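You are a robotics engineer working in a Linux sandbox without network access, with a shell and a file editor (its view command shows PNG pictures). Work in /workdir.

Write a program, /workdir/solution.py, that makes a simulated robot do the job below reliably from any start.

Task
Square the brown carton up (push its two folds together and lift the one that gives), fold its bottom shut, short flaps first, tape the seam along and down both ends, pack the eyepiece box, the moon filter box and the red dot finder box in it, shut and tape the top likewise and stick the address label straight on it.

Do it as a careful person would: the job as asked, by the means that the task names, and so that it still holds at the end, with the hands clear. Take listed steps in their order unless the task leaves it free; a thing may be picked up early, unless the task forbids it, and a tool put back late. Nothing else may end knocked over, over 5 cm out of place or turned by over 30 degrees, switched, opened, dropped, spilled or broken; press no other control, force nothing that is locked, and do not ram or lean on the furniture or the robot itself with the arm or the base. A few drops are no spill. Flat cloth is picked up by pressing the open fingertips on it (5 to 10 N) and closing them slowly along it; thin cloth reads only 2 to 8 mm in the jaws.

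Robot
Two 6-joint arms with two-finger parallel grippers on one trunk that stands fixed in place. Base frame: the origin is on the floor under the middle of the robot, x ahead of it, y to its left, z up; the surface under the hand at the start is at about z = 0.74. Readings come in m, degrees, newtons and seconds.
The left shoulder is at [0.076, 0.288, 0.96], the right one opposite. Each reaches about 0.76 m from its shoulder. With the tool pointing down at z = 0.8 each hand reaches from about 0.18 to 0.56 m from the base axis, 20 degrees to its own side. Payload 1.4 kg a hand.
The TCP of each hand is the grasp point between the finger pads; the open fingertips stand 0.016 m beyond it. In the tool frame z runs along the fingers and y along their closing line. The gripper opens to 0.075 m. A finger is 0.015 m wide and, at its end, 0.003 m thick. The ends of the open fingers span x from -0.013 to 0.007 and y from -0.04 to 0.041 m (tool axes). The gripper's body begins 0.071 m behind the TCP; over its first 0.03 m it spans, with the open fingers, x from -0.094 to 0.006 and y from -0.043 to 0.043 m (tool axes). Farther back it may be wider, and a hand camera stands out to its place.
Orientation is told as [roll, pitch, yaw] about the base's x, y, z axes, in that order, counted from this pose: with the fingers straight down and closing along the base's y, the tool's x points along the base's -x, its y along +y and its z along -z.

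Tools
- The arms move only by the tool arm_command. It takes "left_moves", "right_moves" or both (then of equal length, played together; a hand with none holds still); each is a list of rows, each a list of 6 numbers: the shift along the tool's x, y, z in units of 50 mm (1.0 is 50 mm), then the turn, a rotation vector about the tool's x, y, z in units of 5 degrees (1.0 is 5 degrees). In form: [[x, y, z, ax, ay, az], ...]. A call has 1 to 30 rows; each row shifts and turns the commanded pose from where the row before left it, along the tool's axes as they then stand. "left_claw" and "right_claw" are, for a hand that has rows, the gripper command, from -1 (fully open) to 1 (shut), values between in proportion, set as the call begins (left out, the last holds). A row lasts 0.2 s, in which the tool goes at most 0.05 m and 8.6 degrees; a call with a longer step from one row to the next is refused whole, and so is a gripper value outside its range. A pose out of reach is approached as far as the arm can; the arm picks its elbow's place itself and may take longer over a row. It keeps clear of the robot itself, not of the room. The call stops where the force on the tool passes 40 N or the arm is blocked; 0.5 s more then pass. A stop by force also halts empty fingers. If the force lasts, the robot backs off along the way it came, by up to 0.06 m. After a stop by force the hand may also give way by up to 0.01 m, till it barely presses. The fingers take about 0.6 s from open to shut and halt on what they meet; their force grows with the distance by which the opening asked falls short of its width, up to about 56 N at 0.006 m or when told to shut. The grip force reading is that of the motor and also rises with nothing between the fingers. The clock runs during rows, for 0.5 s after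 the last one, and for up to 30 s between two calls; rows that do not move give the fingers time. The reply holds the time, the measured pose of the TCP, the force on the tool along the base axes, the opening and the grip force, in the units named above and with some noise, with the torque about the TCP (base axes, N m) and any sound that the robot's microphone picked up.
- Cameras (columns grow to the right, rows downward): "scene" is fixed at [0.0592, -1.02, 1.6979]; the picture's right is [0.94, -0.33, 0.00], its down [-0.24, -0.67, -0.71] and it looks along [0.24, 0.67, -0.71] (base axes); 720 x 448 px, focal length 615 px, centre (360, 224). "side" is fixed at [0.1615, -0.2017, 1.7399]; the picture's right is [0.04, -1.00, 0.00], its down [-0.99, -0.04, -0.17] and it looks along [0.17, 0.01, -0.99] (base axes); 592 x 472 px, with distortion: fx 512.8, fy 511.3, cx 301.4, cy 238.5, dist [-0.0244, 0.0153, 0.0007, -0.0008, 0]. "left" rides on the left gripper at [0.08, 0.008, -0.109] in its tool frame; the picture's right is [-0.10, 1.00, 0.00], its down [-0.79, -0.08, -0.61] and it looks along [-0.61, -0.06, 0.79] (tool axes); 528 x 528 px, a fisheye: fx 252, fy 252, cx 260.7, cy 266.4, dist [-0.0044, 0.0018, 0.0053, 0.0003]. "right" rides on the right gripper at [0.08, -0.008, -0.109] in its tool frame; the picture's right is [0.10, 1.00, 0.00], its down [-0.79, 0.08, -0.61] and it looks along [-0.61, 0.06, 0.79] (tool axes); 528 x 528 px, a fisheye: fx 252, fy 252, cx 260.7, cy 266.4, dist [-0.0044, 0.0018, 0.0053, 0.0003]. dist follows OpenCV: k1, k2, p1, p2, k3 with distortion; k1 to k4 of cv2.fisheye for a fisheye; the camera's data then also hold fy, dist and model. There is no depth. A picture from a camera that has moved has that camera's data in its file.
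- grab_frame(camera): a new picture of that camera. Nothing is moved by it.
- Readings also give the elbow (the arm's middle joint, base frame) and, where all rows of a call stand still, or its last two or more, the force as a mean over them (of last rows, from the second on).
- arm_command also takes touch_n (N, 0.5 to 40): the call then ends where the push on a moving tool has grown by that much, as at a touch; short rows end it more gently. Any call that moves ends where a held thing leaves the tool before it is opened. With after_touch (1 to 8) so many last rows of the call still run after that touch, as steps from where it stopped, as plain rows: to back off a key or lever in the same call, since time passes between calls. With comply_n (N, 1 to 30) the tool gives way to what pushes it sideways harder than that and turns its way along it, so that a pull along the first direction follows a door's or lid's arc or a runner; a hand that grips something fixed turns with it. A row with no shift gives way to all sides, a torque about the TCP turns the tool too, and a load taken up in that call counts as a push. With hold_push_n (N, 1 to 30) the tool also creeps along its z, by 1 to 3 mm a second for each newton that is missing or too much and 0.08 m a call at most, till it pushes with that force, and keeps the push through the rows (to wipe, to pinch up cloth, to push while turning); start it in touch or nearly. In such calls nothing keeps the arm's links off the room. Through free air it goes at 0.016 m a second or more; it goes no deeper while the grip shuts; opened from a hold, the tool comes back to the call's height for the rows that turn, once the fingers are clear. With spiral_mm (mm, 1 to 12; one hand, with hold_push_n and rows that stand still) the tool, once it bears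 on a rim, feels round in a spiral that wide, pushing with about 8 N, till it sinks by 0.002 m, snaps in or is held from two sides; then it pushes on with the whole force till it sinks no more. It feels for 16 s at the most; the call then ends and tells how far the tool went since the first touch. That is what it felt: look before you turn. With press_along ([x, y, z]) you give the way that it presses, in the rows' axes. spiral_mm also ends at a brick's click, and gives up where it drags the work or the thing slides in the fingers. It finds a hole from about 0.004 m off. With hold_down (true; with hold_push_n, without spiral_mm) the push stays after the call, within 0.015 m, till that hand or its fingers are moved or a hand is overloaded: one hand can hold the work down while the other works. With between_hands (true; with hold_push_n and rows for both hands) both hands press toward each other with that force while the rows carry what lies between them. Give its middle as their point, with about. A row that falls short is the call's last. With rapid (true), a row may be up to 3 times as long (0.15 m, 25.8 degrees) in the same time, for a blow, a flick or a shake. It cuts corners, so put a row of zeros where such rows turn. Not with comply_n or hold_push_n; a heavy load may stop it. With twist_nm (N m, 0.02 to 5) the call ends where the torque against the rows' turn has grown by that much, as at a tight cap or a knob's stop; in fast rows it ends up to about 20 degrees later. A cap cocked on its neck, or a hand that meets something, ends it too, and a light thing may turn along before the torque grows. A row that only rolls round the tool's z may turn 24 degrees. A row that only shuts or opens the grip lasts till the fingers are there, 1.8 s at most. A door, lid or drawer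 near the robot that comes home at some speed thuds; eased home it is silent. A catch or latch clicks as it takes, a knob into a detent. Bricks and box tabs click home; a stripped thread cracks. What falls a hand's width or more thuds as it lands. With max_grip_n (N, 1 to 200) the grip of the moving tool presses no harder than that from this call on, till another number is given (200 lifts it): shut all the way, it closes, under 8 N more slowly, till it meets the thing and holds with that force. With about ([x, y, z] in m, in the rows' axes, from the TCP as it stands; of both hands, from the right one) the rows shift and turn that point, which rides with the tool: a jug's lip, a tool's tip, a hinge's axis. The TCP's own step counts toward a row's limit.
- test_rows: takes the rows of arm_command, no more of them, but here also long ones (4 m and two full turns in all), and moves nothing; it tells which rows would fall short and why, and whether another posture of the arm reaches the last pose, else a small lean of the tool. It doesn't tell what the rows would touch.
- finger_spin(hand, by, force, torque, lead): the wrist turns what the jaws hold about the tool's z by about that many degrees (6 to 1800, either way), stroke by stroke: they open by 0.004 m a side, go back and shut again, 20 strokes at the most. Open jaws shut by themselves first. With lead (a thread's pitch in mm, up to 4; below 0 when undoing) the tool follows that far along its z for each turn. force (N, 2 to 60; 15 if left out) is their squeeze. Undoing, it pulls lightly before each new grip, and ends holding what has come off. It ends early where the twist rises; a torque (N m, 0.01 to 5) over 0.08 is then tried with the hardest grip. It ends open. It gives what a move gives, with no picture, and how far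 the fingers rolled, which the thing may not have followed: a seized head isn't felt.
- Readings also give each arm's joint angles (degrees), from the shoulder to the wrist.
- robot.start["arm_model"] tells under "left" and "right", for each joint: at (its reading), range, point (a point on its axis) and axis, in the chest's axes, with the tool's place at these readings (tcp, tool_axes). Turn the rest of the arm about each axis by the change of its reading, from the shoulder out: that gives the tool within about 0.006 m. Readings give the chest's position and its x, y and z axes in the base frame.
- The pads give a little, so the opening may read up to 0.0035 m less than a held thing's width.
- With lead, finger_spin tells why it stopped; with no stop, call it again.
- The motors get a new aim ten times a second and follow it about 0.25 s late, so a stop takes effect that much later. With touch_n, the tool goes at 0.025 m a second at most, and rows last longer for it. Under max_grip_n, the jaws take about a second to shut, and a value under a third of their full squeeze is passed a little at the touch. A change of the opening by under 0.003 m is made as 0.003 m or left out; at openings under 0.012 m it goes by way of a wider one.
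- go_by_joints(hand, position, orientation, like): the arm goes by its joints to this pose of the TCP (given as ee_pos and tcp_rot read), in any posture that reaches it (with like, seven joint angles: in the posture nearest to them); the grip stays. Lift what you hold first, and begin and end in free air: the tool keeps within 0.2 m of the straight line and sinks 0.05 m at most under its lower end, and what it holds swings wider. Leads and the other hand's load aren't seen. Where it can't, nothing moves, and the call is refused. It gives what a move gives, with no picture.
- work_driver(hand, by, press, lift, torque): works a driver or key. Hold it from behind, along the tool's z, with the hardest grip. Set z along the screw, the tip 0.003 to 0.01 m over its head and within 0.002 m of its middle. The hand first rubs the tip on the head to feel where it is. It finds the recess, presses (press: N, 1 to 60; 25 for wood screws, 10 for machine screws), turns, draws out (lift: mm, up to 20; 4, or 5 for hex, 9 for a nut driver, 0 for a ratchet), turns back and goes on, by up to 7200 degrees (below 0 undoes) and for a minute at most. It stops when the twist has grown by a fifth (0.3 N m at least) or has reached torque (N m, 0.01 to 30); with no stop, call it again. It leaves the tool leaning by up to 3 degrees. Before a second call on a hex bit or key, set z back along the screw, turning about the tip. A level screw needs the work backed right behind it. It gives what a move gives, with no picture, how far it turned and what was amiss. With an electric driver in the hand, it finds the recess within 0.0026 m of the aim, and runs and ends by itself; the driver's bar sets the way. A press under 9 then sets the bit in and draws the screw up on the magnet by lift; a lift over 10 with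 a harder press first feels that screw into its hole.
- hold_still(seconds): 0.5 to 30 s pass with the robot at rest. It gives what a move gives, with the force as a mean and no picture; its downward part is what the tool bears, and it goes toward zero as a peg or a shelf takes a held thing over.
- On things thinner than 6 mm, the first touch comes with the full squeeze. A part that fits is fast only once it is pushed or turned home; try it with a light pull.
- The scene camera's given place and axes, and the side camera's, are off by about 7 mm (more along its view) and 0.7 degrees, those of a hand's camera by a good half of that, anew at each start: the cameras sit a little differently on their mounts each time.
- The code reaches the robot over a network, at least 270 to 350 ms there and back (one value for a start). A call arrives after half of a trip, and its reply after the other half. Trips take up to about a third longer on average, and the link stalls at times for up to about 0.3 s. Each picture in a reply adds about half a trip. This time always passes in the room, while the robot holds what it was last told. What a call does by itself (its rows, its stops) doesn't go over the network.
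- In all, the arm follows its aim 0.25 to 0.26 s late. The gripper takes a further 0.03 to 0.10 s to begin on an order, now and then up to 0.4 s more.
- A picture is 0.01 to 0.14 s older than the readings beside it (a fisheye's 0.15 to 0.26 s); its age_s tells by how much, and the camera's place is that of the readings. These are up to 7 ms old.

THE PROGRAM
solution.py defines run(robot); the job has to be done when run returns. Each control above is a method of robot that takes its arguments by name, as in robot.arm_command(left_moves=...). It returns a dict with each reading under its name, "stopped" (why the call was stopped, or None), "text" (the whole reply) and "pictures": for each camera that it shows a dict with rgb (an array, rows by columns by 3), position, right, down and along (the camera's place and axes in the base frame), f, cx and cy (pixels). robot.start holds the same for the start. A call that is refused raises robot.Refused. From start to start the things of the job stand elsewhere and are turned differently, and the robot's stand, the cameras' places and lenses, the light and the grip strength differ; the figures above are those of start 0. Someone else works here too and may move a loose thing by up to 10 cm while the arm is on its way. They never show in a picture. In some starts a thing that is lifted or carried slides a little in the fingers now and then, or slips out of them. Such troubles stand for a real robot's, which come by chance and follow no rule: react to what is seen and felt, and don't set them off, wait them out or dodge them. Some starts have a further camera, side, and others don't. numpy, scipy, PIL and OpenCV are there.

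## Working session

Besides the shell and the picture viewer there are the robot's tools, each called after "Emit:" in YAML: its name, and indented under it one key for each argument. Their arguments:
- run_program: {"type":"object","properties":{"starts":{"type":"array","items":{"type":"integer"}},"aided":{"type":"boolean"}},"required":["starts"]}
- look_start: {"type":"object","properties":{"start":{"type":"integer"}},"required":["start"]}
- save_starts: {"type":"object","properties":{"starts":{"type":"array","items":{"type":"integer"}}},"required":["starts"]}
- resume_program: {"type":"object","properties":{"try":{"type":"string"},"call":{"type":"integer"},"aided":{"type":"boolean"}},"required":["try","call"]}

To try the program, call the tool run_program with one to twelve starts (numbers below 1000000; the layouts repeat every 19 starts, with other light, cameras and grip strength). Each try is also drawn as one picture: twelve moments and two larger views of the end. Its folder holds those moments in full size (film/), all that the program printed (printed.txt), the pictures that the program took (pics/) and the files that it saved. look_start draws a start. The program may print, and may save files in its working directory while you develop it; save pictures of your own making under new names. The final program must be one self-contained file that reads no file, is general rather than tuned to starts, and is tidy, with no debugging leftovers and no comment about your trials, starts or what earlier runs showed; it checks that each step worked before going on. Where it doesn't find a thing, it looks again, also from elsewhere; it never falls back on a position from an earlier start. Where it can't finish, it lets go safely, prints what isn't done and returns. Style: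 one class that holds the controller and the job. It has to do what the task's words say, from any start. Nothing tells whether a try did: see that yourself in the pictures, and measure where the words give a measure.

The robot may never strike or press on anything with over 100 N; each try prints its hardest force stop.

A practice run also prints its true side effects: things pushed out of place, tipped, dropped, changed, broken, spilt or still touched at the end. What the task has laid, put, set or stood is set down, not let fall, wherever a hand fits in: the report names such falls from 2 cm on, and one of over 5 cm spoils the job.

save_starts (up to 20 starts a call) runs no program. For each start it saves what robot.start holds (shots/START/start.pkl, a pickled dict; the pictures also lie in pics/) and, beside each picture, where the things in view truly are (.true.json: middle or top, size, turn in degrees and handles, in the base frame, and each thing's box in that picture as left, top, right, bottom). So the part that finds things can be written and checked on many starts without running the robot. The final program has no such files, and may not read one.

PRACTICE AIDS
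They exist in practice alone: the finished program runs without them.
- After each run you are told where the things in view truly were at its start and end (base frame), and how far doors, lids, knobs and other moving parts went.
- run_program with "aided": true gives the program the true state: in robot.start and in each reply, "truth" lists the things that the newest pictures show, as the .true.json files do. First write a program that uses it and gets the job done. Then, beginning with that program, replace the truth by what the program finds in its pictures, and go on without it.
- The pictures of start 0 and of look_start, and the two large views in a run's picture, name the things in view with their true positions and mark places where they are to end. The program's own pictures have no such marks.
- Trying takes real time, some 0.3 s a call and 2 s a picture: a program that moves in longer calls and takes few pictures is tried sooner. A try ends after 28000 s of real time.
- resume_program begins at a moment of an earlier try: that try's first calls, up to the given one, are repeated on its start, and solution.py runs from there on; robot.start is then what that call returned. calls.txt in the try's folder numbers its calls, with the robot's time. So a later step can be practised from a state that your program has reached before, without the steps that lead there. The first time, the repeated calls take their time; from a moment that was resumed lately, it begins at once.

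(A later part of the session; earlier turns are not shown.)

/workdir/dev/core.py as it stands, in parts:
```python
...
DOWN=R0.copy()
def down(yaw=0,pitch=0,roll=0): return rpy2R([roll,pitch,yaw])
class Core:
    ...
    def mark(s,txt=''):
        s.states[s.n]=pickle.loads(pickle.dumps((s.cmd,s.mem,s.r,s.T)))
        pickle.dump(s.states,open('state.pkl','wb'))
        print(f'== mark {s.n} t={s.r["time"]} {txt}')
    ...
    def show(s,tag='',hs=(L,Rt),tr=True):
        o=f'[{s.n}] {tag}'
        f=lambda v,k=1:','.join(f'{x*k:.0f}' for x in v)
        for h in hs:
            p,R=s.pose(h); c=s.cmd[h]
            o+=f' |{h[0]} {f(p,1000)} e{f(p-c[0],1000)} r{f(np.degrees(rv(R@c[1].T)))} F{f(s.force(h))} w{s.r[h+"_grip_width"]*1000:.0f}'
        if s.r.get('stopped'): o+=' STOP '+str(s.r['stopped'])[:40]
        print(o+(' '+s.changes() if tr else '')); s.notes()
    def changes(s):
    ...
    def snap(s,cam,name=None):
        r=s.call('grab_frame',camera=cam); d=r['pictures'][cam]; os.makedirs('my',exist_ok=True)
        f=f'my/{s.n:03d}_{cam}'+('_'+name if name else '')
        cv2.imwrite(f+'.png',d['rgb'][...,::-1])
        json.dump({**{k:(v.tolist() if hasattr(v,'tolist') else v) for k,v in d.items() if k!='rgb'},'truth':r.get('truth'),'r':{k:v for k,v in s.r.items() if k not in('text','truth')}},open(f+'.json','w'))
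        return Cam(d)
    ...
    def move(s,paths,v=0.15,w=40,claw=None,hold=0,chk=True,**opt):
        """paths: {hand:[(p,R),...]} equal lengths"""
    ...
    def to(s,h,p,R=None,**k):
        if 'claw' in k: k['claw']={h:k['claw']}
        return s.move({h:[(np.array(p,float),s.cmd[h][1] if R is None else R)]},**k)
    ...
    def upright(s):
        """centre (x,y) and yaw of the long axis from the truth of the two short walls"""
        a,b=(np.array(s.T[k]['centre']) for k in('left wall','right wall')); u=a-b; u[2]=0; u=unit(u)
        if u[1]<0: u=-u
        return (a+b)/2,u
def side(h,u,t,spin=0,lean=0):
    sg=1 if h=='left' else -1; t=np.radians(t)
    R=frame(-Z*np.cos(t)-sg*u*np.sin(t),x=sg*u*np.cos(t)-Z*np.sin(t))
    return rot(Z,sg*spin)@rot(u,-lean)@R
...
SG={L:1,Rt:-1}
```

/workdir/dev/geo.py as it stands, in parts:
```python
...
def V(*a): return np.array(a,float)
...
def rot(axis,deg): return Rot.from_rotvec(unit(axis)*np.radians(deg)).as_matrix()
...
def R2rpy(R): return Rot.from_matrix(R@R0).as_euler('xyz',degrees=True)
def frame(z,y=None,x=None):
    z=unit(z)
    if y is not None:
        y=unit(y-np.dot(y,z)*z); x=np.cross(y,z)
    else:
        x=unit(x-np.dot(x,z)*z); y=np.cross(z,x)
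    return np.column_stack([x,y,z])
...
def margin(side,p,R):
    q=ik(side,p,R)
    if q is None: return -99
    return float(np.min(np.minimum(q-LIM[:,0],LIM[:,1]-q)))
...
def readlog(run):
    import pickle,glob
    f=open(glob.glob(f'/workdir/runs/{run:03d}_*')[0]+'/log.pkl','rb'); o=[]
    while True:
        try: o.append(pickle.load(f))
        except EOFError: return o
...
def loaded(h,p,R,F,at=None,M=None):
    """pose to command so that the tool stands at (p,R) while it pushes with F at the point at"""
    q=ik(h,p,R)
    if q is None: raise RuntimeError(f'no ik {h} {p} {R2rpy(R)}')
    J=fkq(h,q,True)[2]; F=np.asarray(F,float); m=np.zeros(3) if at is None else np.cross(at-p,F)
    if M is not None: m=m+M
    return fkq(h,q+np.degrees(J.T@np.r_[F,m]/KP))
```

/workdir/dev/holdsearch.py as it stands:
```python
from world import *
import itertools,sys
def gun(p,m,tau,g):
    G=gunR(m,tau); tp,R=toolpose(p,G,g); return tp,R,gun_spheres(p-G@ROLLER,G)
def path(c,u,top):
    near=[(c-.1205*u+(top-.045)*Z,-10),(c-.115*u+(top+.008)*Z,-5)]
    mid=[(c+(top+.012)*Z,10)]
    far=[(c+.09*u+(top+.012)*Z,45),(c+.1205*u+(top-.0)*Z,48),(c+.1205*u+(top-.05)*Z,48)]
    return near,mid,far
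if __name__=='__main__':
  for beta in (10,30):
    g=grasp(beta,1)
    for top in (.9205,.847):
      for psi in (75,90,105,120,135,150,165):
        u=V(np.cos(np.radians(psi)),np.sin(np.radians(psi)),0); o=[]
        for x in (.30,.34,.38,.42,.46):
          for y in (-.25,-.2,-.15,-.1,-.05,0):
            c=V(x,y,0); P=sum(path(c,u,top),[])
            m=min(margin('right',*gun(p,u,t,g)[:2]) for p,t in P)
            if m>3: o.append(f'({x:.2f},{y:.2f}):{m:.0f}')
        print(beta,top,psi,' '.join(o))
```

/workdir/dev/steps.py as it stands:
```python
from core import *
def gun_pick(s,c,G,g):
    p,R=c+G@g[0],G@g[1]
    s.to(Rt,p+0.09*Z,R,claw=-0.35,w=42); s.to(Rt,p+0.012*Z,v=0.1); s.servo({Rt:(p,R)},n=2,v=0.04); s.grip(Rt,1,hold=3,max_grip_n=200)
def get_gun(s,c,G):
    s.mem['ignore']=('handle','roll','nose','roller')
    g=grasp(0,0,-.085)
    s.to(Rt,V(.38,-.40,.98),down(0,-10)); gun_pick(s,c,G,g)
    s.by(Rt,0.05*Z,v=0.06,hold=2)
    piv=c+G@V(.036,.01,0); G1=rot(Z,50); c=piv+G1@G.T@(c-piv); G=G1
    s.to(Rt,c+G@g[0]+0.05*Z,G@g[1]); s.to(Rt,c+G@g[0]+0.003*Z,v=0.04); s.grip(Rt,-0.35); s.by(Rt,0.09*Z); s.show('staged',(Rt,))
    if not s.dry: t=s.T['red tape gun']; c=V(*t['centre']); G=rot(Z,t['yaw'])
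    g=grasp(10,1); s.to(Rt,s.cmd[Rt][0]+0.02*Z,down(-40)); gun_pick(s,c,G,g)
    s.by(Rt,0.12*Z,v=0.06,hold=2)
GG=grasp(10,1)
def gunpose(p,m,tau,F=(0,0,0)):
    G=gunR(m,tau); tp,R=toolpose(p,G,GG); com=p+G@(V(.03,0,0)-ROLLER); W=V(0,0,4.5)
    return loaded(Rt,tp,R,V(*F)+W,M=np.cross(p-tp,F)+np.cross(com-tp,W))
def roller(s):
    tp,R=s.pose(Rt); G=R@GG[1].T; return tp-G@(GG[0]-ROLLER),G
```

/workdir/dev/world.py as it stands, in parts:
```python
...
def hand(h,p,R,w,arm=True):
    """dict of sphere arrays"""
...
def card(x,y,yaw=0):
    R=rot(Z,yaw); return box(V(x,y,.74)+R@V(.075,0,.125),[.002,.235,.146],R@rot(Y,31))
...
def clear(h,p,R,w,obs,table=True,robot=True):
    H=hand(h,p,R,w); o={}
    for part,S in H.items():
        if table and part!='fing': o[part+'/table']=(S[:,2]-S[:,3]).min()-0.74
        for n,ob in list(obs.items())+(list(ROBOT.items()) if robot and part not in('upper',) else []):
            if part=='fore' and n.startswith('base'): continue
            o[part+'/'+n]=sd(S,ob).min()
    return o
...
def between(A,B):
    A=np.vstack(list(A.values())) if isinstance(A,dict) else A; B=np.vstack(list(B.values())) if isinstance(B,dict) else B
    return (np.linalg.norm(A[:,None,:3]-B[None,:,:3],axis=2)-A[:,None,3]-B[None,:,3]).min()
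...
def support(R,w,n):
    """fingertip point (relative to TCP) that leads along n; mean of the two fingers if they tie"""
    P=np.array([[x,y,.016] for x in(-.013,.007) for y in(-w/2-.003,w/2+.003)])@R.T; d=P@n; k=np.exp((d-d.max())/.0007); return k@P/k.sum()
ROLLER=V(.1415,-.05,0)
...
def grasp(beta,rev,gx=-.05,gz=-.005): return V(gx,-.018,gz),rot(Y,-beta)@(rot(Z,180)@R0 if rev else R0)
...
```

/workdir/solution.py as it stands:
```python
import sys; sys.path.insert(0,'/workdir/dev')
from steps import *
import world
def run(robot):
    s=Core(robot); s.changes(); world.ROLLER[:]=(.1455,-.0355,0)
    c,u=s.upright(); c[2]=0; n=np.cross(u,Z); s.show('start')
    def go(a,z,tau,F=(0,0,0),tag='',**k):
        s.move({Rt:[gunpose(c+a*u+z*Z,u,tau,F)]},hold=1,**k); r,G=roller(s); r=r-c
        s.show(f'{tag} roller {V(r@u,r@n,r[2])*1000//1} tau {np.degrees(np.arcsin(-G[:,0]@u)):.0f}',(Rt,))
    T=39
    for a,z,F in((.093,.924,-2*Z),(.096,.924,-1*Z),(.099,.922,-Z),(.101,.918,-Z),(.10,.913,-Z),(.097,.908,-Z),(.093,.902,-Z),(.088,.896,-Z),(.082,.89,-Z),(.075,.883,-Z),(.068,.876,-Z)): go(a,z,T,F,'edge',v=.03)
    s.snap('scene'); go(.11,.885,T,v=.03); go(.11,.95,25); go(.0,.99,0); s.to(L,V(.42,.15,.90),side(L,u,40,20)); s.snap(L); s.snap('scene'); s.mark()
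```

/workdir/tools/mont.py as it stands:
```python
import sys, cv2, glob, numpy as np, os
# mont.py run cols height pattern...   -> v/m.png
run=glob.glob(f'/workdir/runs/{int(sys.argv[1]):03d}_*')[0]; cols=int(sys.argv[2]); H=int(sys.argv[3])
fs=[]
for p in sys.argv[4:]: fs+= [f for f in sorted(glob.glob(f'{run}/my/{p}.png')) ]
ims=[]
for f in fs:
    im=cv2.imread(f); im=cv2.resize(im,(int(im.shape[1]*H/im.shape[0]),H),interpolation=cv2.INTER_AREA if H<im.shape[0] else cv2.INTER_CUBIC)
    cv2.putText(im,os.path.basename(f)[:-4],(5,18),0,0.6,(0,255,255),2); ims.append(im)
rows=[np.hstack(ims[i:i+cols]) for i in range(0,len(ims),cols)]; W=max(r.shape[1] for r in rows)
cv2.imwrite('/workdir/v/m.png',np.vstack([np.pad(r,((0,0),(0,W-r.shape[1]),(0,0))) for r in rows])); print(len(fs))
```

View /workdir/v/m.png

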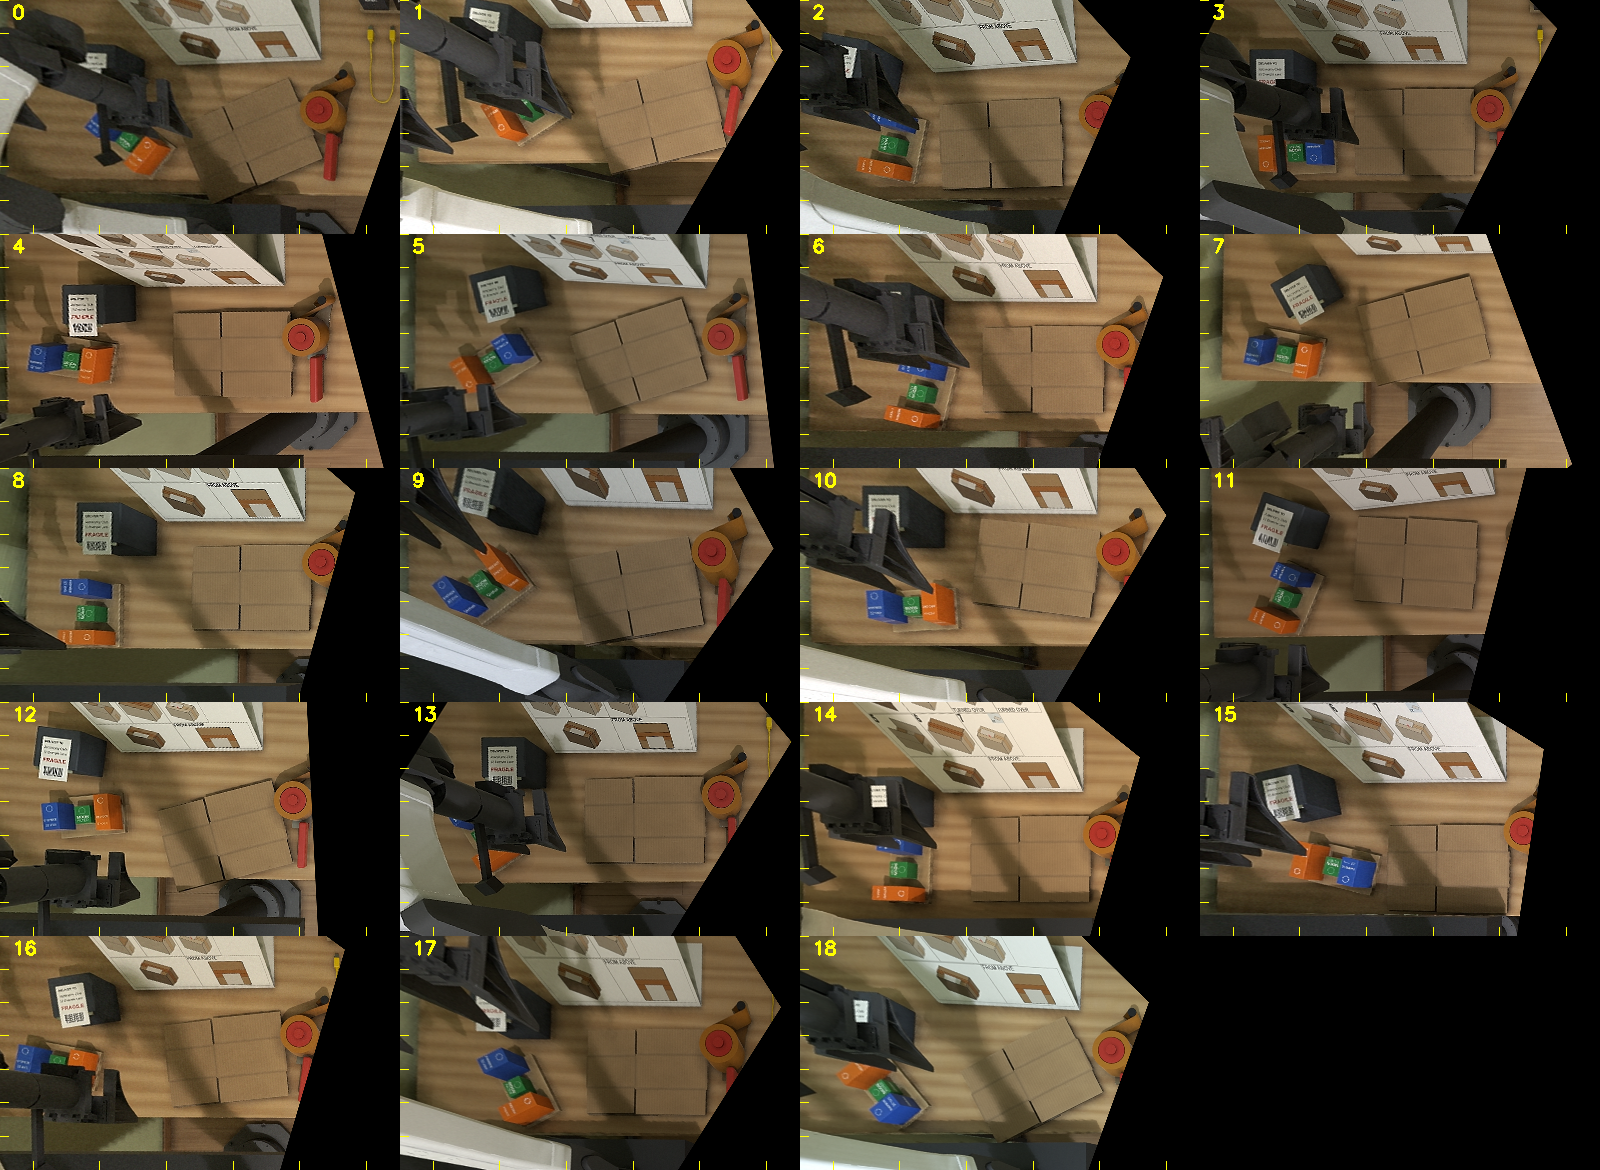

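```bash
cd /workdir/dev; cat > hs2.py <<'EOF'
from holdsearch import *
def tilted(az,t,spin):
    d=rot(Z,az)@X; t=np.radians(t)   # hand leans toward d, camera side on d
    R=frame(-Z*np.cos(t)-d*np.sin(t),x=d*np.cos(t)-Z*np.sin(t)); return R@rot(Z,spin)
g=grasp(10,1)
for top in (.9205,.847):
  for (x,y) in ((.36,-.17),(.42,-.15),(.49,-.13)):
    for psi in (90,105,120,135):
        u=rot(Z,psi)@X; n=np.cross(u,Z); c=V(x,y,0); near,mid,far=path(c,u,top)
        def others(P):
            o=[]
            for p,t in P:
                tp,R,S=gun(p,u,t,g)
                if ik('right',tp,R) is None: return None
                o.append(np.vstack([S,*hand('right',tp,R,.022).values()])[::2])
            return np.vstack(o)
        O=others(mid+far); res=[]
        if O is None: continue
        obs={'card':card(x+.19,-.15)}
        for a,nn in itertools.product((-.06,0,.07),(.056,-.056)):
          for az,t,sp in itertools.product(range(0,360,30),(15,30,45,60),(0,90,180,270)):
            R=tilted(az,t,sp); q=c+a*u+nn*n+top*Z; p=q-support(R,0,-Z); m=margin('left',p,R)
            if m<8: continue
            H=hand('left',p,R,0); H=np.vstack(list(H.values()))
            d=between(H[::2],O); cl=min(clear('left',p,R,0,obs).values())
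            res.append((round(min(d,cl)*1000),round(m),a,nn,az,t,sp))
        res.sort(reverse=True); print(top,x,psi,res[:2])
EOF
time python3 hs2.py
```

```text
0.9205 0.36 90 [(-12, 49, 0.07, -0.056, 150, 60, 90), (-16, 11, 0, -0.056, 180, 60, 180)]
0.9205 0.36 105 [(-7, 18, 0.07, 0.056, 60, 60, 0), (-9, 40, 0.07, 0.056, 90, 60, 270)]
0.9205 0.36 120 [(27, 28, 0.07, 0.056, 60, 60, 180), (27, 17, 0.07, 0.056, 60, 60, 270)]
0.9205 0.36 135 [(50, 44, -0.06, 0.056, 90, 60, 270), (43, 28, -0.06, 0.056, 90, 45, 270)]
0.9205 0.42 90 [(-10, 48, 0.07, -0.056, 150, 60, 90), (-26, 52, -0.06, -0.056, 150, 60, 90)]
0.9205 0.42 105 [(-20, 37, 0.07, 0.056, 90, 60, 270), (-23, 44, 0.07, 0.056, 120, 30, 270)]
0.9205 0.42 120 [(21, 37, 0.07, 0.056, 90, 60, 270), (7, 47, 0.07, 0.056, 90, 45, 270)]
0.9205 0.42 135 [(50, 31, -0.06, 0.056, 90, 60, 270), (29, 10, 0.07, 0.056, 60, 60, 0)]
0.9205 0.49 90 [(-19, 41, 0.07, -0.056, 150, 60, 90), (-26, 44, 0, -0.056, 150, 60, 90)]
0.9205 0.49 105 [(-28, 34, 0.07, 0.056, 90, 60, 270), (-34, 29, 0.07, 0.056, 120, 30, 270)]
0.9205 0.49 120 [(1, 34, 0.07, 0.056, 90, 60, 270), (-6, 36, 0.07, 0.056, 90, 60, 0)]
0.9205 0.49 135 [(26, 34, 0.07, 0.056, 90, 60, 270), (25, 35, 0.07, 0.056, 90, 45, 270)]
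0.847 0.36 90 [(-14, 13, -0.06, -0.056, 180, 60, 180), (-15, 57, 0.07, -0.056, 90, 30, 0)]
0.847 0.36 105 [(14, 28, 0.07, 0.056, 60, 60, 0), (13, 25, 0.07, 0.056, 60, 45, 180)]
0.847 0.36 120 [(27, 28, 0.07, 0.056, 60, 60, 270), (27, 28, 0.07, 0.056, 60, 60, 180)]
0.847 0.36 135 [(50, 44, -0.06, 0.056, 90, 60, 270), (43, 46, -0.06, 0.056, 90, 45, 270)]
0.847 0.42 90 [(-19, 51, 0.07, -0.056, 90, 30, 0), (-19, 48, 0.07, -0.056, 150, 60, 90)]
0.847 0.42 105 [(-9, 37, 0.07, 0.056, 90, 60, 270), (-11, 52, 0.07, -0.056, 90, 30, 0)]
0.847 0.42 120 [(25, 15, 0.07, 0.056, 60, 60, 180), (21, 37, 0.07, 0.056, 90, 60, 270)]
0.847 0.42 135 [(50, 40, -0.06, 0.056, 90, 60, 270), (29, 25, 0.07, 0.056, 60, 60, 0)]
0.847 0.49 90 [(-1, 20, -0.06, -0.056, 180, 60, 90), (-20, 41, 0.07, -0.056, 150, 60, 90)]
0.847 0.49 105 [(-26, 41, 0.07, 0.056, 90, 45, 0), (-26, 36, 0.07, 0.056, 90, 60, 0)]
0.847 0.49 120 [(18, 34, 0.07, 0.056, 90, 60, 270), (7, 42, 0.07, 0.056, 90, 45, 270)]
0.847 0.49 135 [(26, 34, 0.07, 0.056, 90, 60, 270), (25, 48, 0.07, 0.056, 90, 45, 270)]
real	0m15.003s
user	0m13.517s
sys	0m1.657s
```

```bash
cd /workdir; for r in 019 023 035; do echo "--- $r"; cat runs/${r}_start4/solution.py; done; grep -a "mark" runs/034_start4/printed.txt runs/035_start4/printed.txt
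```

```text
--- 019
import sys; sys.path.insert(0,'/workdir/dev')
from core import *
def run(robot):
    s=Core(robot); s.changes()
    t=s.T['brown carton']; c=V(*t['centre'][:2],0.825)+V(-0.035,-0.011,0)
    n={L:-Y,Rt:Y}
    def ori(h,ph): return rot(Y,ph)@rot(X,-35 if h==L else 35)@rot(Z,-20 if h==L else 20)@DOWN
    def P(h,c,ph,gap=0,F=0):
        R=ori(h,ph); at=c-n[h]*(0.1085+gap); return loaded(h,at-support(R,0,n[h]),R,F*n[h]+(0.5*Z if F else 0),at)
    def both(seq,**k): s.move({h:[P(h,*a) for a in seq] for h in n},**k)
    s.move({h:[P(h,c+0.12*Z,-20,0.04)] for h in n})
    both([(c+0.006*Z,-20,0.03)]); both([(c+0.006*Z,-20,0)],v=0.06); both([(c+0.006*Z,-20,0,4)],v=0.05,chk=False); s.show('squeeze'); s.mark()
    for z in (0.03,0.06,0.11):
        both([(c+z*Z,-20,0,4)],v=0.08,chk=False,hold=1); s.show(f'z{z}')
    s.snap('scene')
    both([(c+0.11*Z,10,0,4)],v=0.08,chk=False,hold=1); s.show('rot')
    both([(c+0.11*Z,10,0,2)],v=0.08,chk=False,hold=1); s.show('F2')
    s.snap('scene'); s.mark()
--- 023
import sys; sys.path.insert(0,'/workdir/dev')
from core import *
def run(robot):
    s=Core(robot); s.changes()
    c=V(0.348,-0.138,0.94)
    def ori(h,ph): return rot(Y,ph)@rot(X,-35 if h==L else 35)@rot(Z,-20 if h==L else 20)@DOWN
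    n=(L,Rt); sg={L:1,Rt:-1}
    def P(h,c,yaw,gap=0,F=0):
        Ry=rot(Z,yaw); R=Ry@ori(h,-5); nn=-sg[h]*Ry@Y; at=c-nn*(0.1085+gap); return loaded(h,at-support(R,0,nn),R,F*nn+(0.5*Z if F else 0),at)
    def both(seq,**k): s.move({h:[P(h,*a) for a in seq] for h in n},**k)
    both([(c+0.01*Z,0,0,3),(V(.36,-.11,.95),-15,0,3)],v=0.06,chk=False,hold=5); s.show('carry')
    both([(V(.36,-.11,.932),-15,0,3),(V(.385,-.117,.925),-15,0,3),(V(.395,-.12,.915),-15,0,2)],v=0.04,chk=False); s.show('down')
    both([(V(.395,-.12,.915),-15,0.03,0)],v=0.04,chk=False); s.show('free'); s.mark()
    c,u=s.upright()
    if s.dry: c=V(.41,-.12,.866); u=rot(Z,80)@X
    u=rot(Z,(s.T['left wall']['now']-90)/2)@u; print(c,u)
    Ry=rot(Z,np.degrees(np.arctan2(u[1],u[0]))-90); w=0.05
    R={L:Ry@down(-90,-48),Rt:Ry@down(90,-48)}
    def F(h,a,f=0,gap=0,r=0.058):
        a=np.radians(a); nn=sg[h]*u*np.cos(a)+Z*np.sin(a); at=c+sg[h]*.105*u+.047*Z+r*(Z*np.cos(a)-sg[h]*u*np.sin(a))+(.0035+gap)*nn
        return loaded(h,at-support(R[h],w,-nn)+0.003*Z,R[h],-f*nn,at)
    s.move({h:[F(h,0,0,0.04)] for h in n},claw={h:1-w/.0375 for h in n}); s.move({h:[F(h,0,0,0.006)] for h in n},v=0.06); s.show('pre')
    for a,f in ((0,1.5),(10,3),(25,4),(45,4),(70,4),(90,4)): s.move({h:[F(h,a,f)] for h in n},v=0.06,chk=a>80); s.show(f'a{a}')
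    s.snap('scene'); s.mark()
    s.move({h:[F(h,70),F(h,45)] for h in n},v=0.08); s.show('back')
    for a in (110,125):
        s.move({h:[F(h,90,2),F(h,a,4)] for h in n},v=0.06); s.show(f'a{a}'); s.move({h:[F(h,90),F(h,60)] for h in n},v=0.08); s.show('back')
    s.mark(); s.snap('scene')
--- 035
import sys; sys.path.insert(0,'/workdir/dev')
from steps import *
def run(robot):
    s=Core(robot); s.changes()
    c,u=s.upright(); c[2]=0; n=np.cross(u,Z)
    s.to(Rt,V(.42,-.30,1.0),side(Rt,u,35,20))
    get_gun(s,V(.46,-.439,.769),np.eye(3))
    s.move({Rt:[gunpose(c-.19*u+.90*Z,u,-10)]},hold=1); s.mark()
    R=side(L,u,50); q=c+.06*u+.9205*Z; sp=support(R,0,-Z)
    s.to(L,q-sp+.08*Z,R,claw=-.8); s.show('above',(L,))
    for z,F in((.04,4),(.015,10),(0,14),(0,18)):
        s.move({L:[loaded(L,q-sp+z*Z,R,-F*Z,q+z*Z)]},v=.04,hold=1); s.show('hold',(L,))
    s.snap(L); s.mark()
    def go(a,z,tau,F=(0,0,0),tag='',**k):
        s.move({Rt:[gunpose(c+a*u+z*Z,u,tau,F)]},hold=2,**k); r,G=roller(s); r=r-c
        s.show(f'{tag} roller {V(r@u,r@n,r[2])*1000//1} tau {np.degrees(np.arcsin(-G[:,0]@u)):.0f}',(Rt,))
    go(-.14,.87,-10,v=.06); s.snap('scene'); s.mark()
    go(-.1205,.87,-10,4*u,'press',v=.03); s.snap('scene')
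    go(-.1205,.89,-10,4*u+2*Z,'up',v=.03); go(-.1205,.915,-10,4*u+2*Z,'up',v=.03); s.snap('scene'); s.mark()
    go(-.117,.929,-5,4*u-2*Z,'edge',v=.03); go(-.105,.9325,0,2*u-5*Z,'top',v=.03); go(-.07,.9325,0,2*u-5*Z,'top',v=.03); s.snap('scene'); s.mark()
runs/034_start4/printed.txt:== mark 143 t=298.2 
runs/034_start4/printed.txt:== mark 158 t=317.2 
runs/035_start4/printed.txt:== mark 177 t=358.3 
runs/035_start4/printed.txt:== mark 183 t=368.6 
runs/035_start4/printed.txt:== mark 185 t=371.2 
runs/035_start4/printed.txt:== mark 190 t=379.8 
runs/035_start4/printed.txt:== mark 194 t=387.2 
```

```bash
cd /workdir; cat >> dev/steps.py <<'EOF'
def dirv(psi): return rot(Z,psi)@X
def psi_of(u): return np.degrees(np.arctan2(u[1],u[0]))
def sq_pose(h,c,psi,gap=0,F=0,half=.1085,ph=-10,t=35,up=0,k=1.):
    nn=-SG[h]*dirv(psi); R=rot(Z,k*(psi-90))@rot(Y,ph)@rot(X,-t*SG[h])@rot(Z,-20*SG[h])@DOWN; at=c-nn*(half+gap)
    return loaded(h,at-support(R,0,nn),R,F*nn+up*Z,at)
def slide(s,c0,p0,c1,p1,z):
    both=lambda seq,**k:s.move({h:[sq_pose(h,*a,k=.6) for a in seq] for h in (L,Rt)},**k)
    c0=V(*c0[:2],z); c1=V(*c1[:2],z)
    both([(c0+.12*Z,p0,.04)],claw={L:1,Rt:1}); both([(c0,p0,.03)]); both([(c0,p0,0,3)],v=.05); s.show('sq')
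    both([(c0+(c1-c0)*f,p0+(p1-p0)*f,0,3) for f in np.linspace(0,1,7)[1:]],v=.06,hold=1); s.show('slid')
    both([(c1,p1,.03)],v=.06); both([(c1+.12*Z,p1,.04)])
def tilted(az,t,spin=0):
    d=dirv(az); t=np.radians(t)
    return frame(-Z*np.cos(t)-d*np.sin(t),x=d*np.cos(t)-Z*np.sin(t))@rot(Z,spin)
EOF
cat > solution.py <<'EOF'
import sys; sys.path.insert(0,'/workdir/dev')
from steps import *
import world
def run(robot):
    s=Core(robot); s.changes()
    c,u=s.upright()
    slide(s,c,psi_of(u),V(.41,-.15),138,.875); s.mark()
    c,u=s.upright(); c[2]=0
    if s.dry: c=V(.41,-.15,0); u=dirv(138)
    n=np.cross(u,Z); print(c,psi_of(u))
    s.to(L,V(.33,.10,1.02),down(-30,-15))
    get_gun(s,V(.46,-.439,.769),np.eye(3)); world.ROLLER[:]=(.1455,-.0355,0)
    s.move({Rt:[gunpose(c-.19*u+.90*Z,u,-10)]},hold=1); s.show('gun'); s.mark()
    R=side(L,u,25); q=c+.06*u+.9205*Z; sp=support(R,0,-Z)
    s.to(L,q-sp+.08*Z,R,claw=-.8); s.snap(L)
    s.move({L:[loaded(L,q-sp+z*Z,R,-F*Z,q+z*Z) for z,F in((.04,4),(.015,10),(0,16))]},v=.06,hold=1); s.show('hold',(L,))
    s.snap(L); s.snap('scene'); s.mark()
EOF
python3 dev/dry.py 34 158
```

```text
resume 034_start4 158
RuntimeError: unreachable right row 12/14 [ 0.482 -0.222  0.891] [ 34.417 -19.301  44.669] q=[  0.995  61.555  37.407  94.966  53.337 -54.338]
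 ['e "/workdir/solution.py", line 7, in run', 'workdir/dev/steps.py", line 30, in slide', 'kdir/dev/steps.py", line 27, in <lambda>', '"/workdir/dev/core.py", line 84, in move']
```

```bash
cd /workdir/dev; cat > /tmp/t.py <<'EOF'
import sys; sys.path.insert(0,'/workdir/dev')
from steps import *
import itertools
for x in (.34,.41,.49):
  for z in (.875,.81):
    for h in (L,Rt):
        res=[]
        for ph,t,k in itertools.product((0,-10,-20,-30,-40),(15,25,35),(.3,.6,1)):
            try: m=min(margin(h,*sq_pose(h,V(x,-.15,z+dz),p,g,F,ph=ph,t=t,k=k)) for p in (80,110,140) for dz,g,F in((0,0,3),(0,.03,0),(.08,.04,0)))
            except RuntimeError: m=-99
            res.append((round(m),ph,t,k))
        res.sort(reverse=True); print(x,z,h,res[:2],[r for r in res if r[2]==25][:2],[r for r in res if r[2]==35][:1])
EOF
python3 /tmp/t.py
```

```text
0.34 0.875 left [(48, -20, 25, 0.3), (46, -10, 35, 0.3)] [(48, -20, 25, 0.3), (46, -30, 25, 0.3)] [(46, -10, 35, 0.3)]
0.34 0.875 right [(29, -30, 35, 0.3), (27, -20, 15, 0.3)] [(27, -30, 25, 0.3), (24, -30, 25, 0.6)] [(29, -30, 35, 0.3)]
0.34 0.81 left [(50, -10, 25, 0.3), (49, -30, 15, 0.3)] [(50, -10, 25, 0.3), (47, -10, 25, 0.6)] [(42, 0, 35, 0.3)]
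0.34 0.81 right [(29, -20, 35, 0.3), (28, -20, 25, 0.3)] [(28, -20, 25, 0.3), (25, -20, 25, 0.6)] [(29, -20, 35, 0.3)]
0.41 0.875 left [(55, -30, 25, 0.3), (51, -20, 35, 0.6)] [(55, -30, 25, 0.3), (49, -40, 25, 0.3)] [(51, -20, 35, 0.6)]
0.41 0.875 right [(36, -30, 15, 0.3), (33, -40, 35, 0.3)] [(30, -30, 25, 0.3), (30, -40, 25, 0.3)] [(33, -40, 35, 0.3)]
0.41 0.81 left [(56, -20, 25, 0.6), (56, -20, 25, 0.3)] [(56, -20, 25, 0.6), (56, -20, 25, 0.3)] [(50, -10, 35, 0.3)]
0.41 0.81 right [(36, -30, 35, 0.3), (34, -30, 25, 0.3)] [(34, -30, 25, 0.3), (30, -30, 25, 0.6)] [(36, -30, 35, 0.3)]
0.49 0.875 left [(63, -40, 25, 0.3), (58, -30, 35, 0.3)] [(63, -40, 25, 0.3), (53, -40, 25, 0.6)] [(58, -30, 35, 0.3)]
0.49 0.875 right [(44, -40, 15, 0.3), (37, -40, 25, 0.3)] [(37, -40, 25, 0.3), (13, -40, 25, 0.6)] [(24, -40, 35, 0.3)]
0.49 0.81 left [(64, -30, 25, 0.3), (63, -30, 25, 0.6)] [(64, -30, 25, 0.3), (63, -30, 25, 0.6)] [(57, -30, 35, 0.6)]
0.49 0.81 right [(42, -40, 25, 0.3), (40, -40, 35, 0.3)] [(42, -40, 25, 0.3), (32, -40, 25, 0.6)] [(40, -40, 35, 0.3)]
```

```bash
cd /workdir; sed -i 's/half=.1085,ph=-10,t=35/half=.1085,ph=-30,t=25/; s/sq_pose(h,\*a,k=.6)/sq_pose(h,*a,k=.45)/' dev/steps.py; python3 dev/dry.py 34 158
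```

```text
resume 034_start4 158
RuntimeError: unreachable left row 7/8 [ 0.365 -0.11   1.018] [  0. -25. -42.] q=None
 [' "/workdir/solution.py", line 15, in run', ' "/workdir/dev/core.py", line 116, in to', '"/workdir/dev/core.py", line 84, in move']
```

```bash
cd /workdir; sed -i 's/R=side(L,u,25)/R=side(L,u,48)/' solution.py; python3 dev/dry.py 34 158
```

```text
resume 034_start4 158
dry ok, t= 377.7
```

Emit:
resume_program:
  try: "034_start4"
  call: 158
  aided: true

```text
start 4: the program ran to its end; ended at 380 s after 29 calls; force stops 0; side effects: parcel back bottom is still touched; parcel front bottom is still touched; parcel gun is still touched; picture: runs/042_start4/film.png
truly, at the start (base frame, m): brown carton middle [0.44, -0.12, 0.742], turned -90.0 degrees; eyepiece box middle [0.439, 0.325, 0.771], turned -99.0 degrees; brown carton inside top [0.395, -0.12, 0.818], turned -90.0 degrees; moon filter box middle [0.428, 0.256, 0.761], turned -99.0 degrees; red dot finder box middle [0.417, 0.187, 0.769], turned -99.0 degrees; address label middle [0.564, 0.16, 0.815], turned -90.0 degrees; brown carton left bottom flap middle [0.355, -0.09, 0.748], turned to 0.0 degrees (shut 90.0, open 0.0); brown carton front bottom flap middle [0.351, -0.12, 0.742], turned to 0.0 degrees (shut 90.0, open 0.0); goods board middle [0.428, 0.256, 0.744], turned -99.0 degrees; brown carton left wall middle [0.44, -0.09, 0.748], turned to 2.0 degrees (shut 90.0, open 0.0); brown carton back bottom flap middle [0.351, -0.27, 0.751], turned to 0.0 degrees (shut 90.0, open 0.0); brown carton right bottom flap middle [0.355, -0.3, 0.744], turned to -0.0 degrees (shut 90.0, open 0.0); brown carton back wall middle [0.44, -0.27, 0.751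], turned to 178.0 degrees (shut 90.0, open 0.0); brown carton left top flap middle [0.525, -0.09, 0.748], turned to 0.0 degrees (shut 90.0, open 0.0); brown carton front top flap middle [0.529, -0.12, 0.742], turned to 0.0 degrees (shut 90.0, open 0.0); brown carton right wall middle [0.44, -0.3, 0.744], turned to 2.0 degrees (shut 90.0, open 0.0)
truly, at the end (base frame, m): brown carton middle [0.344, -0.181, 0.866], turned -46.0 degrees; eyepiece box middle [0.439, 0.325, 0.771], turned -99.0 degrees; brown carton inside top [0.399, -0.128, 0.911], turned -46.0 degrees; moon filter box middle [0.428, 0.256, 0.761], turned -99.0 degrees; red dot finder box middle [0.417, 0.187, 0.769], turned -99.0 degrees; address label middle [0.564, 0.16, 0.815], turned -90.0 degrees; brown carton left bottom flap middle [0.352, -0.079, 0.914], turned to 88.5 degrees (shut 90.0, open 0.0); brown carton back bottom flap middle [0.429, -0.1, 0.931], turned to 67.9 degrees (shut 90.0, open 0.0); brown carton front bottom flap middle [0.37, -0.156, 0.93], turned to 70.1 degrees (shut 90.0, open 0.0); red tape gun middle [0.595, -0.312, 1.024], turned 149.0 degrees; brown carton right bottom flap middle [0.447, -0.178, 0.914], turned to 88.4 degrees (shut 90.0, open 0.0); brown carton left wall middle [0.325, -0.051, 0.866], turned to 89.7 degrees (shut 90.0, open 0.0); brown carton back wall middle [0.455, -0.075, 0.866], turned to 90.3 degrees (shut 90.0, open 0.0); brown carton right wall middle [0.474, -0.205, 0.866], turned to 89.7 degrees (shut 90.0, open 0.0); brown carton back top flap middle [0.455, -0.075, 0.778], turned to 0.6 degrees (shut 90.0, open 0.0); brown carton front top flap middle [0.344, -0.181, 0.778], turned to 0.7 degrees (shut 90.0, open 0.0)
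truly, parts that move: brown carton left bottom flap turns from 90 (shut) to 0 (open) degrees: 0 at the start, 0 to 88.5 on the way, 88.5 at the end; brown carton front bottom flap turns from 90 (shut) to 0 (open) degrees: 0 at the start, 0 to 70.1 on the way, 70.1 at the end; brown carton left wall turns from 90 (shut) to 0 (open) degrees: 2 at the start, 2 to 90.5 on the way, 89.7 at the end; brown carton back bottom flap turns from 90 (shut) to 0 (open) degrees: 0 at the start, 0 to 68 on the way, 67.9 at the end; brown carton right bottom flap turns from 90 (shut) to 0 (open) degrees: -0 at the start, -0 to 88.4 on the way, 88.4 at the end; brown carton back wall turns from 90 (shut) to 0 (open) degrees: 178 at the start, 89.5 to 178 on the way, 90.3 at the end; brown carton left top flap turns from 90 (shut) to 0 (open) degrees: 0 at the start, 0 to 1.1 on the way, 1.1 at the end; brown carton front top flap turns from 90 (shut) to 0 (open) degrees: 0 at the start, 0 to 1.7 on the way, 0.7 at the end
[161] sq |l 386,4,883 e1,10,-3 r1,0,1 F-2,2,1 w0 |r 348,-224,884 e-1,-6,-0 r-1,0,-1 F-2,-2,2 w0 fT=1
[162] slid |l 315,-68,883 e-6,17,-9 r3,1,-0 F-2,3,-0 w0 |r 485,-234,887 e12,-15,0 r-2,-3,-2 F1,-2,0 w0 C=362,-193,868,-44,90 fB=50
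== mark 164 t=331.6 
[ 0.416 -0.139  0.   ] 137.4567280733915
[175] staged |r 434,-538,848 e-6,2,-9 r0,1,-0 F-0,1,-0 w51 C=364,-195,866,-43,90 G=479,-461,769,54,0 yello=613,-598,743,0,0 red l=613,-723,743,0,0 fB=48 yello=728,-566,747,-90,90
[182] gun |l 331,100,1021 e1,0,1 r-0,-0,0 F-1,0,-2 w0 |r 595,-300,1092 e-3,-4,-28 r2,6,-2 F-1,0,-5 w22 C=344,-181,866,-46,90 G=602,-312,1041,140,89
== mark 182 t=371.6 
[185] hold |l 376,-104,954 e0,0,0 r0,0,0 F1,0,3 w68 STOP stopped in row 18 (left hand): the arm w bB=68 fB=70 G=595,-312,1024,149,87
     > stopped in row 18 (left hand): the arm was blocked (hand on something outside); the commanded pose is now the measured one
== mark 187 t=379.2
```

```bash
cd /workdir; python3 tools/mont.py 42 3 480 '*'; grep -a -h "blocked" runs/*/printed.txt | cut -c1-150 | sort | uniq -c | head; python3 - <<'EOF'
import sys; sys.path.insert(0,'dev')
from geo import *
for n,name,cmd,r in readlog(42)[-2:]:
    print(n,cmd['left'][0],R2rpy(cmd['left'][1]),r['left_ee_pos'],r['left_tcp_rot'],r['left_joint angles'],r['time'])
print(r['text'][:1500])
EOF
```

```text
3
      1      > stopped in row 18 (left hand): the arm was blocked (hand on something outside); the commanded pose is now the measured one
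183 [ 0.36648455 -0.0930586   1.0164081 ] [-6.36110936e-15 -4.80000000e+01 -4.25432719e+01] [0.3672, -0.0937, 1.0231] [-1.3, -48.5, -41.4] [54.0, 17.2, 0.0, 85.7, 29.1, 98.1, 8.4] 373.8
185 [ 0.31338117 -0.02559906  0.84222011] [  3.95449732 -24.0198428  -45.67521087] [0.3765, -0.1042, 0.9539] [-1.2, -53.0, -41.3] [54.2, 19.7, 0.0, 101.2, 6.7, 99.1, 7.8] 379.2
time: 379.2
left_ee_pos: [0.3765, -0.1042, 0.9539]
left_tcp_rot: [-1.2, -53.0, -41.3]
left_force: [1.1, 0.2, 3.1]
left_moment: [-0.07, -0.05, 0.01]
left_grip_width: 0.068
left_finger_force: 0.6
left_joint angles: [54.2, 19.7, 0.0, 101.2, 6.7, 99.1, 7.8]
left_elbow: [0.1239, 0.2118, 1.209]
right_ee_pos: [0.5921, -0.3012, 1.0755]
right_tcp_rot: [49.2, -71.9, -2.6]
right_force: [0.5, -0.2, -3.5]
right_moment: [0.08, 0.0, 0.02]
right_grip_width: 0.0218
right_finger_force: 59.6
right_joint angles: [-15.7, 25.9, 0.0, 81.4, 7.8, 28.5, -8.5]
right_elbow: [0.19, -0.3372, 1.1982]
left joints allow a turn about the tool's z of: [130.0, -110.0]
chest position: [0.0001, -0.0001, 0.96]
chest axes: [[1.0, 0.0, 0.0], [0.0, 1.0, 0.0], [0.0, 0.0, 1.0]]
stops so far: 1
stopped in row 18 (left hand): the arm was blocked (hand on something outside); the commanded pose is now the measured one
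```

View /workdir/v/m.png

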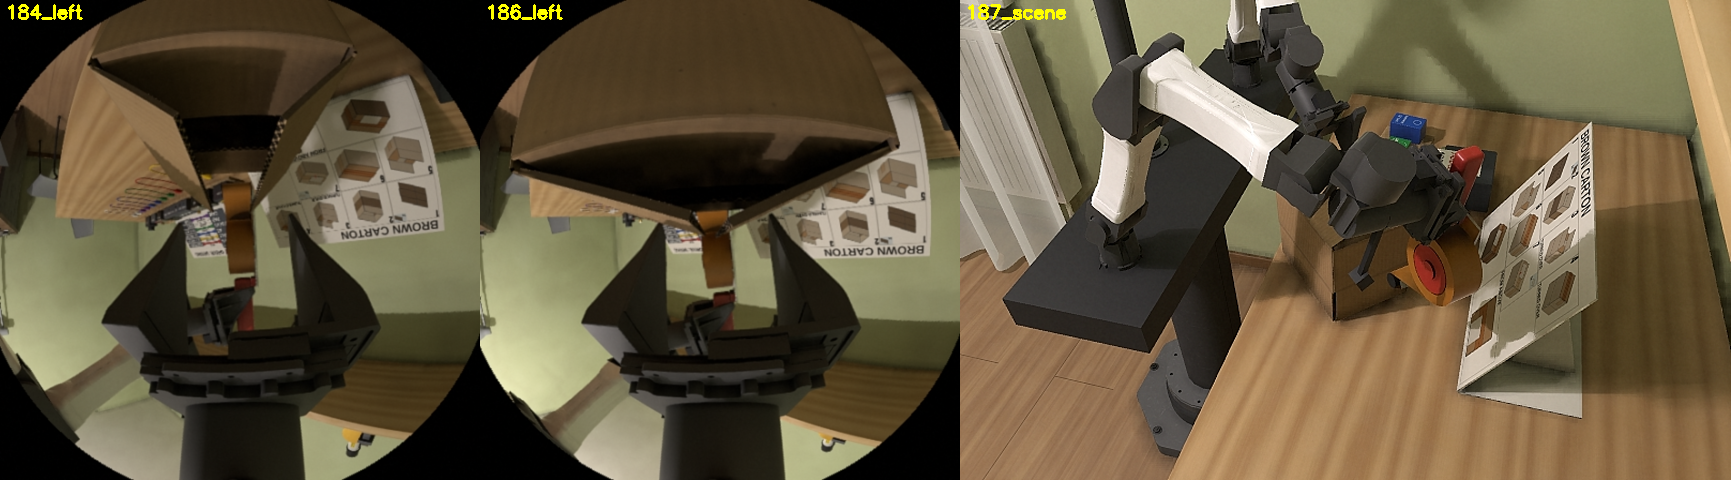

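```bash
cd /workdir; python3 - <<'EOF'
import sys; sys.path.insert(0,'dev')
from steps import *
for run,ns in((35,range(178,184)),(38,(179,))):
  for n,name,cmd,r in readlog(run):
    if n in ns:
        q=ik('left',*cmd['left']); qm=np.array(r['left_joint angles'])[[0,1,3,4,5,6]]
        print(run,n,'dp',(np.array(r['left_ee_pos'])-cmd['left'][0]).round(3),'dq',(qm-q).round(1),r['left_force'])
c=V(.416,-.139,0);u=dirv(137.5)
for t in (25,30,35,40,48):
    R=side(L,u,t); q=c+.06*u+.9205*Z; sp=support(R,0,-Z)
    try:
        p1,R1=loaded(L,q-sp,R,-14*Z,q); print(t,round(margin(L,q-sp,R)),round(margin(L,q-sp+.05*Z,R)),(q-sp-p1).round(3),(ik(L,q-sp,R)-ik(L,p1,R1)).round(1))
    except Exception as e: print(t,'x')
EOF
```

```text
35 178 dp [-0.004 -0.    -0.001] dq [ 0.4 -1.4  2.5 -1.6  0.5  0.4] [-4.3, 0.6, -2.3]
35 179 dp [ 0.002 -0.008  0.016] dq [ 0.3 -1.1 -0.8 -1.  -1.   0. ] [-0.9, 0.0, 1.7]
35 180 dp [ 0.011 -0.022  0.043] dq [ 0.2 -3.2 -2.2 -3.  -3.6 -0.1] [-0.2, 0.4, 9.1]
35 181 dp [ 0.022 -0.037  0.064] dq [ 0.2 -4.7 -3.  -6.  -6.1 -0.1] [-1.1, 0.1, 13.3]
35 182 dp [ 0.031 -0.05   0.079] dq [ 0.2 -5.9 -3.8 -8.  -7.9 -0.4] [0.6, 0.2, 17.5]
38 179 dp [ 0.022 -0.037  0.067] dq [ 0.4 -5.2 -3.4 -5.3 -5.8  0.1] [-0.4, 0.0, 14.7]
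25 33 19 [ 0.024 -0.03   0.058] [ 0.  -4.9 -3.1 -4.9  0.4  0. ]
30 43 31 [ 0.03  -0.037  0.063] [ 0.  -4.9 -3.4 -6.6  0.6  0. ]
35 53 42 [ 0.035 -0.044  0.068] [-0.  -4.9 -3.6 -8.3  0.8 -0. ]
40 62 51 [ 0.04  -0.05   0.074] [-0.  -4.9 -3.7 -9.9  0.9 -0. ]
48 74 66 [ 0.046 -0.058  0.085] [  0.   -4.9  -3.9 -12.3   1.1   0. ]
```

```bash
cd /workdir
cat > solution.py <<'EOF'
import sys; sys.path.insert(0,'/workdir/dev')
from steps import *
import world
def run(robot):
    s=Core(robot); s.changes(); world.ROLLER[:]=(.1455,-.0355,0)
    t=s.T['brown carton']; u=dirv(t['yaw']+180); n=np.cross(u,Z); c=V(*t['centre'][:2],0)+.0767*n; top=.9205
    def go(a,z,tau,F=(0,0,0),tag='',**k):
        s.move({Rt:[gunpose(c+a*u+(top+z)*Z,u,tau,F)]},hold=1,**k); r,G=roller(s); r=r-c-top*Z
        s.show(f'{tag} roller {V(r@u,r@n,r[2])*1000//1} tau {np.degrees(np.arcsin(-G[:,0]@u)):.0f}',(Rt,)); return r@u,r[2]
    R=side(L,u,32); q=c+.055*u+top*Z; sp=support(R,0,-Z)
    s.to(L,q-sp+.07*Z,R,claw=-.7)
    s.move({L:[loaded(L,q-sp+z*Z,R,-F*Z,q+z*Z) for z,F in((.04,4),(.015,10),(0,15))]},v=.06,hold=1); s.show('hold',(L,))
    go(-.145,-.06,-10,v=.06); s.snap(L)
    a0,_=go(-.1205,-.06,-10,6*u,'press',v=.04); s.mark()
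    if s.dry: a0=-.1205
    go(a0,-.03,-10,6*u+2*Z,'up',v=.04); go(a0,-.008,-10,5*u+2*Z,'up',v=.04)
    go(a0+.005,.004,-8,4*u-1*Z,'edge',v=.03); go(a0+.015,.006,-5,2*u-5*Z,'edge',v=.03); _,z0=go(-.05,.006,0,2*u-7*Z,'top',v=.04); s.snap('scene'); s.mark()
    s.move({L:[(q-sp+.01*Z,R),(q-sp+.05*Z+.02*u,R)]},v=.1)
    R2=tilted(85,55,270); q2=c-.045*u+.025*n+top*Z; sp2=support(R2,0,-Z)
    s.move({L:[(c+.10*u+.12*n+(top+.05)*Z,side(L,u,50)),(q2-sp2+.04*Z+.07*n,R2)]},claw={L:1})
    if s.dry: z0=.004
    for a,tau in((.0,15),(.04,30),(.075,42)): go(a,z0,tau,u-7*Z,'top',v=.04,w=25)
    s.to(L,q2-sp2+.025*Z); s.move({L:[loaded(L,q2-sp2,R2,-13*Z,q2)]},v=.06,hold=1); s.show('hold',(L,)); s.snap('scene'); s.mark()
    go(.09,z0,42,-6*Z,'top',v=.03); go(.10,z0,42,-4*Z,'top',v=.03); go(.108,z0-.004,42,-3*Z,'edge',v=.03)
    a1,_=go(.11,z0-.012,42,-3*u-Z,'edge',v=.03); a1,_=go(.11,z0-.02,42,-5*u-Z,'wall',v=.03)
    for z in(-.035,-.05,-.065): go(.11,z0+z,42,-5*u-Z,'wall',v=.03)
    s.snap('scene'); s.mark()
    for tau in(32,22): go(.11,z0-.06,tau,-4*u,'cut',w=15)
    go(.135,z0-.055,30,v=.04); go(.14,.04,20); go(.0,.08,0); s.to(L,q2-sp2+.04*Z,R2); s.snap('scene'); s.to(L,c+.16*u+.95*Z,side(L,u,40)); s.snap(L); s.mark()
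EOF
python3 dev/dry.py 42 182
```

```text
resume 042_start4 182
RuntimeError: unreachable left row 13/14 [ 0.497 -0.082  0.972] [-55.   0.  -5.] q=None
 [' "/workdir/solution.py", line 20, in run', '"/workdir/dev/core.py", line 84, in move']
```

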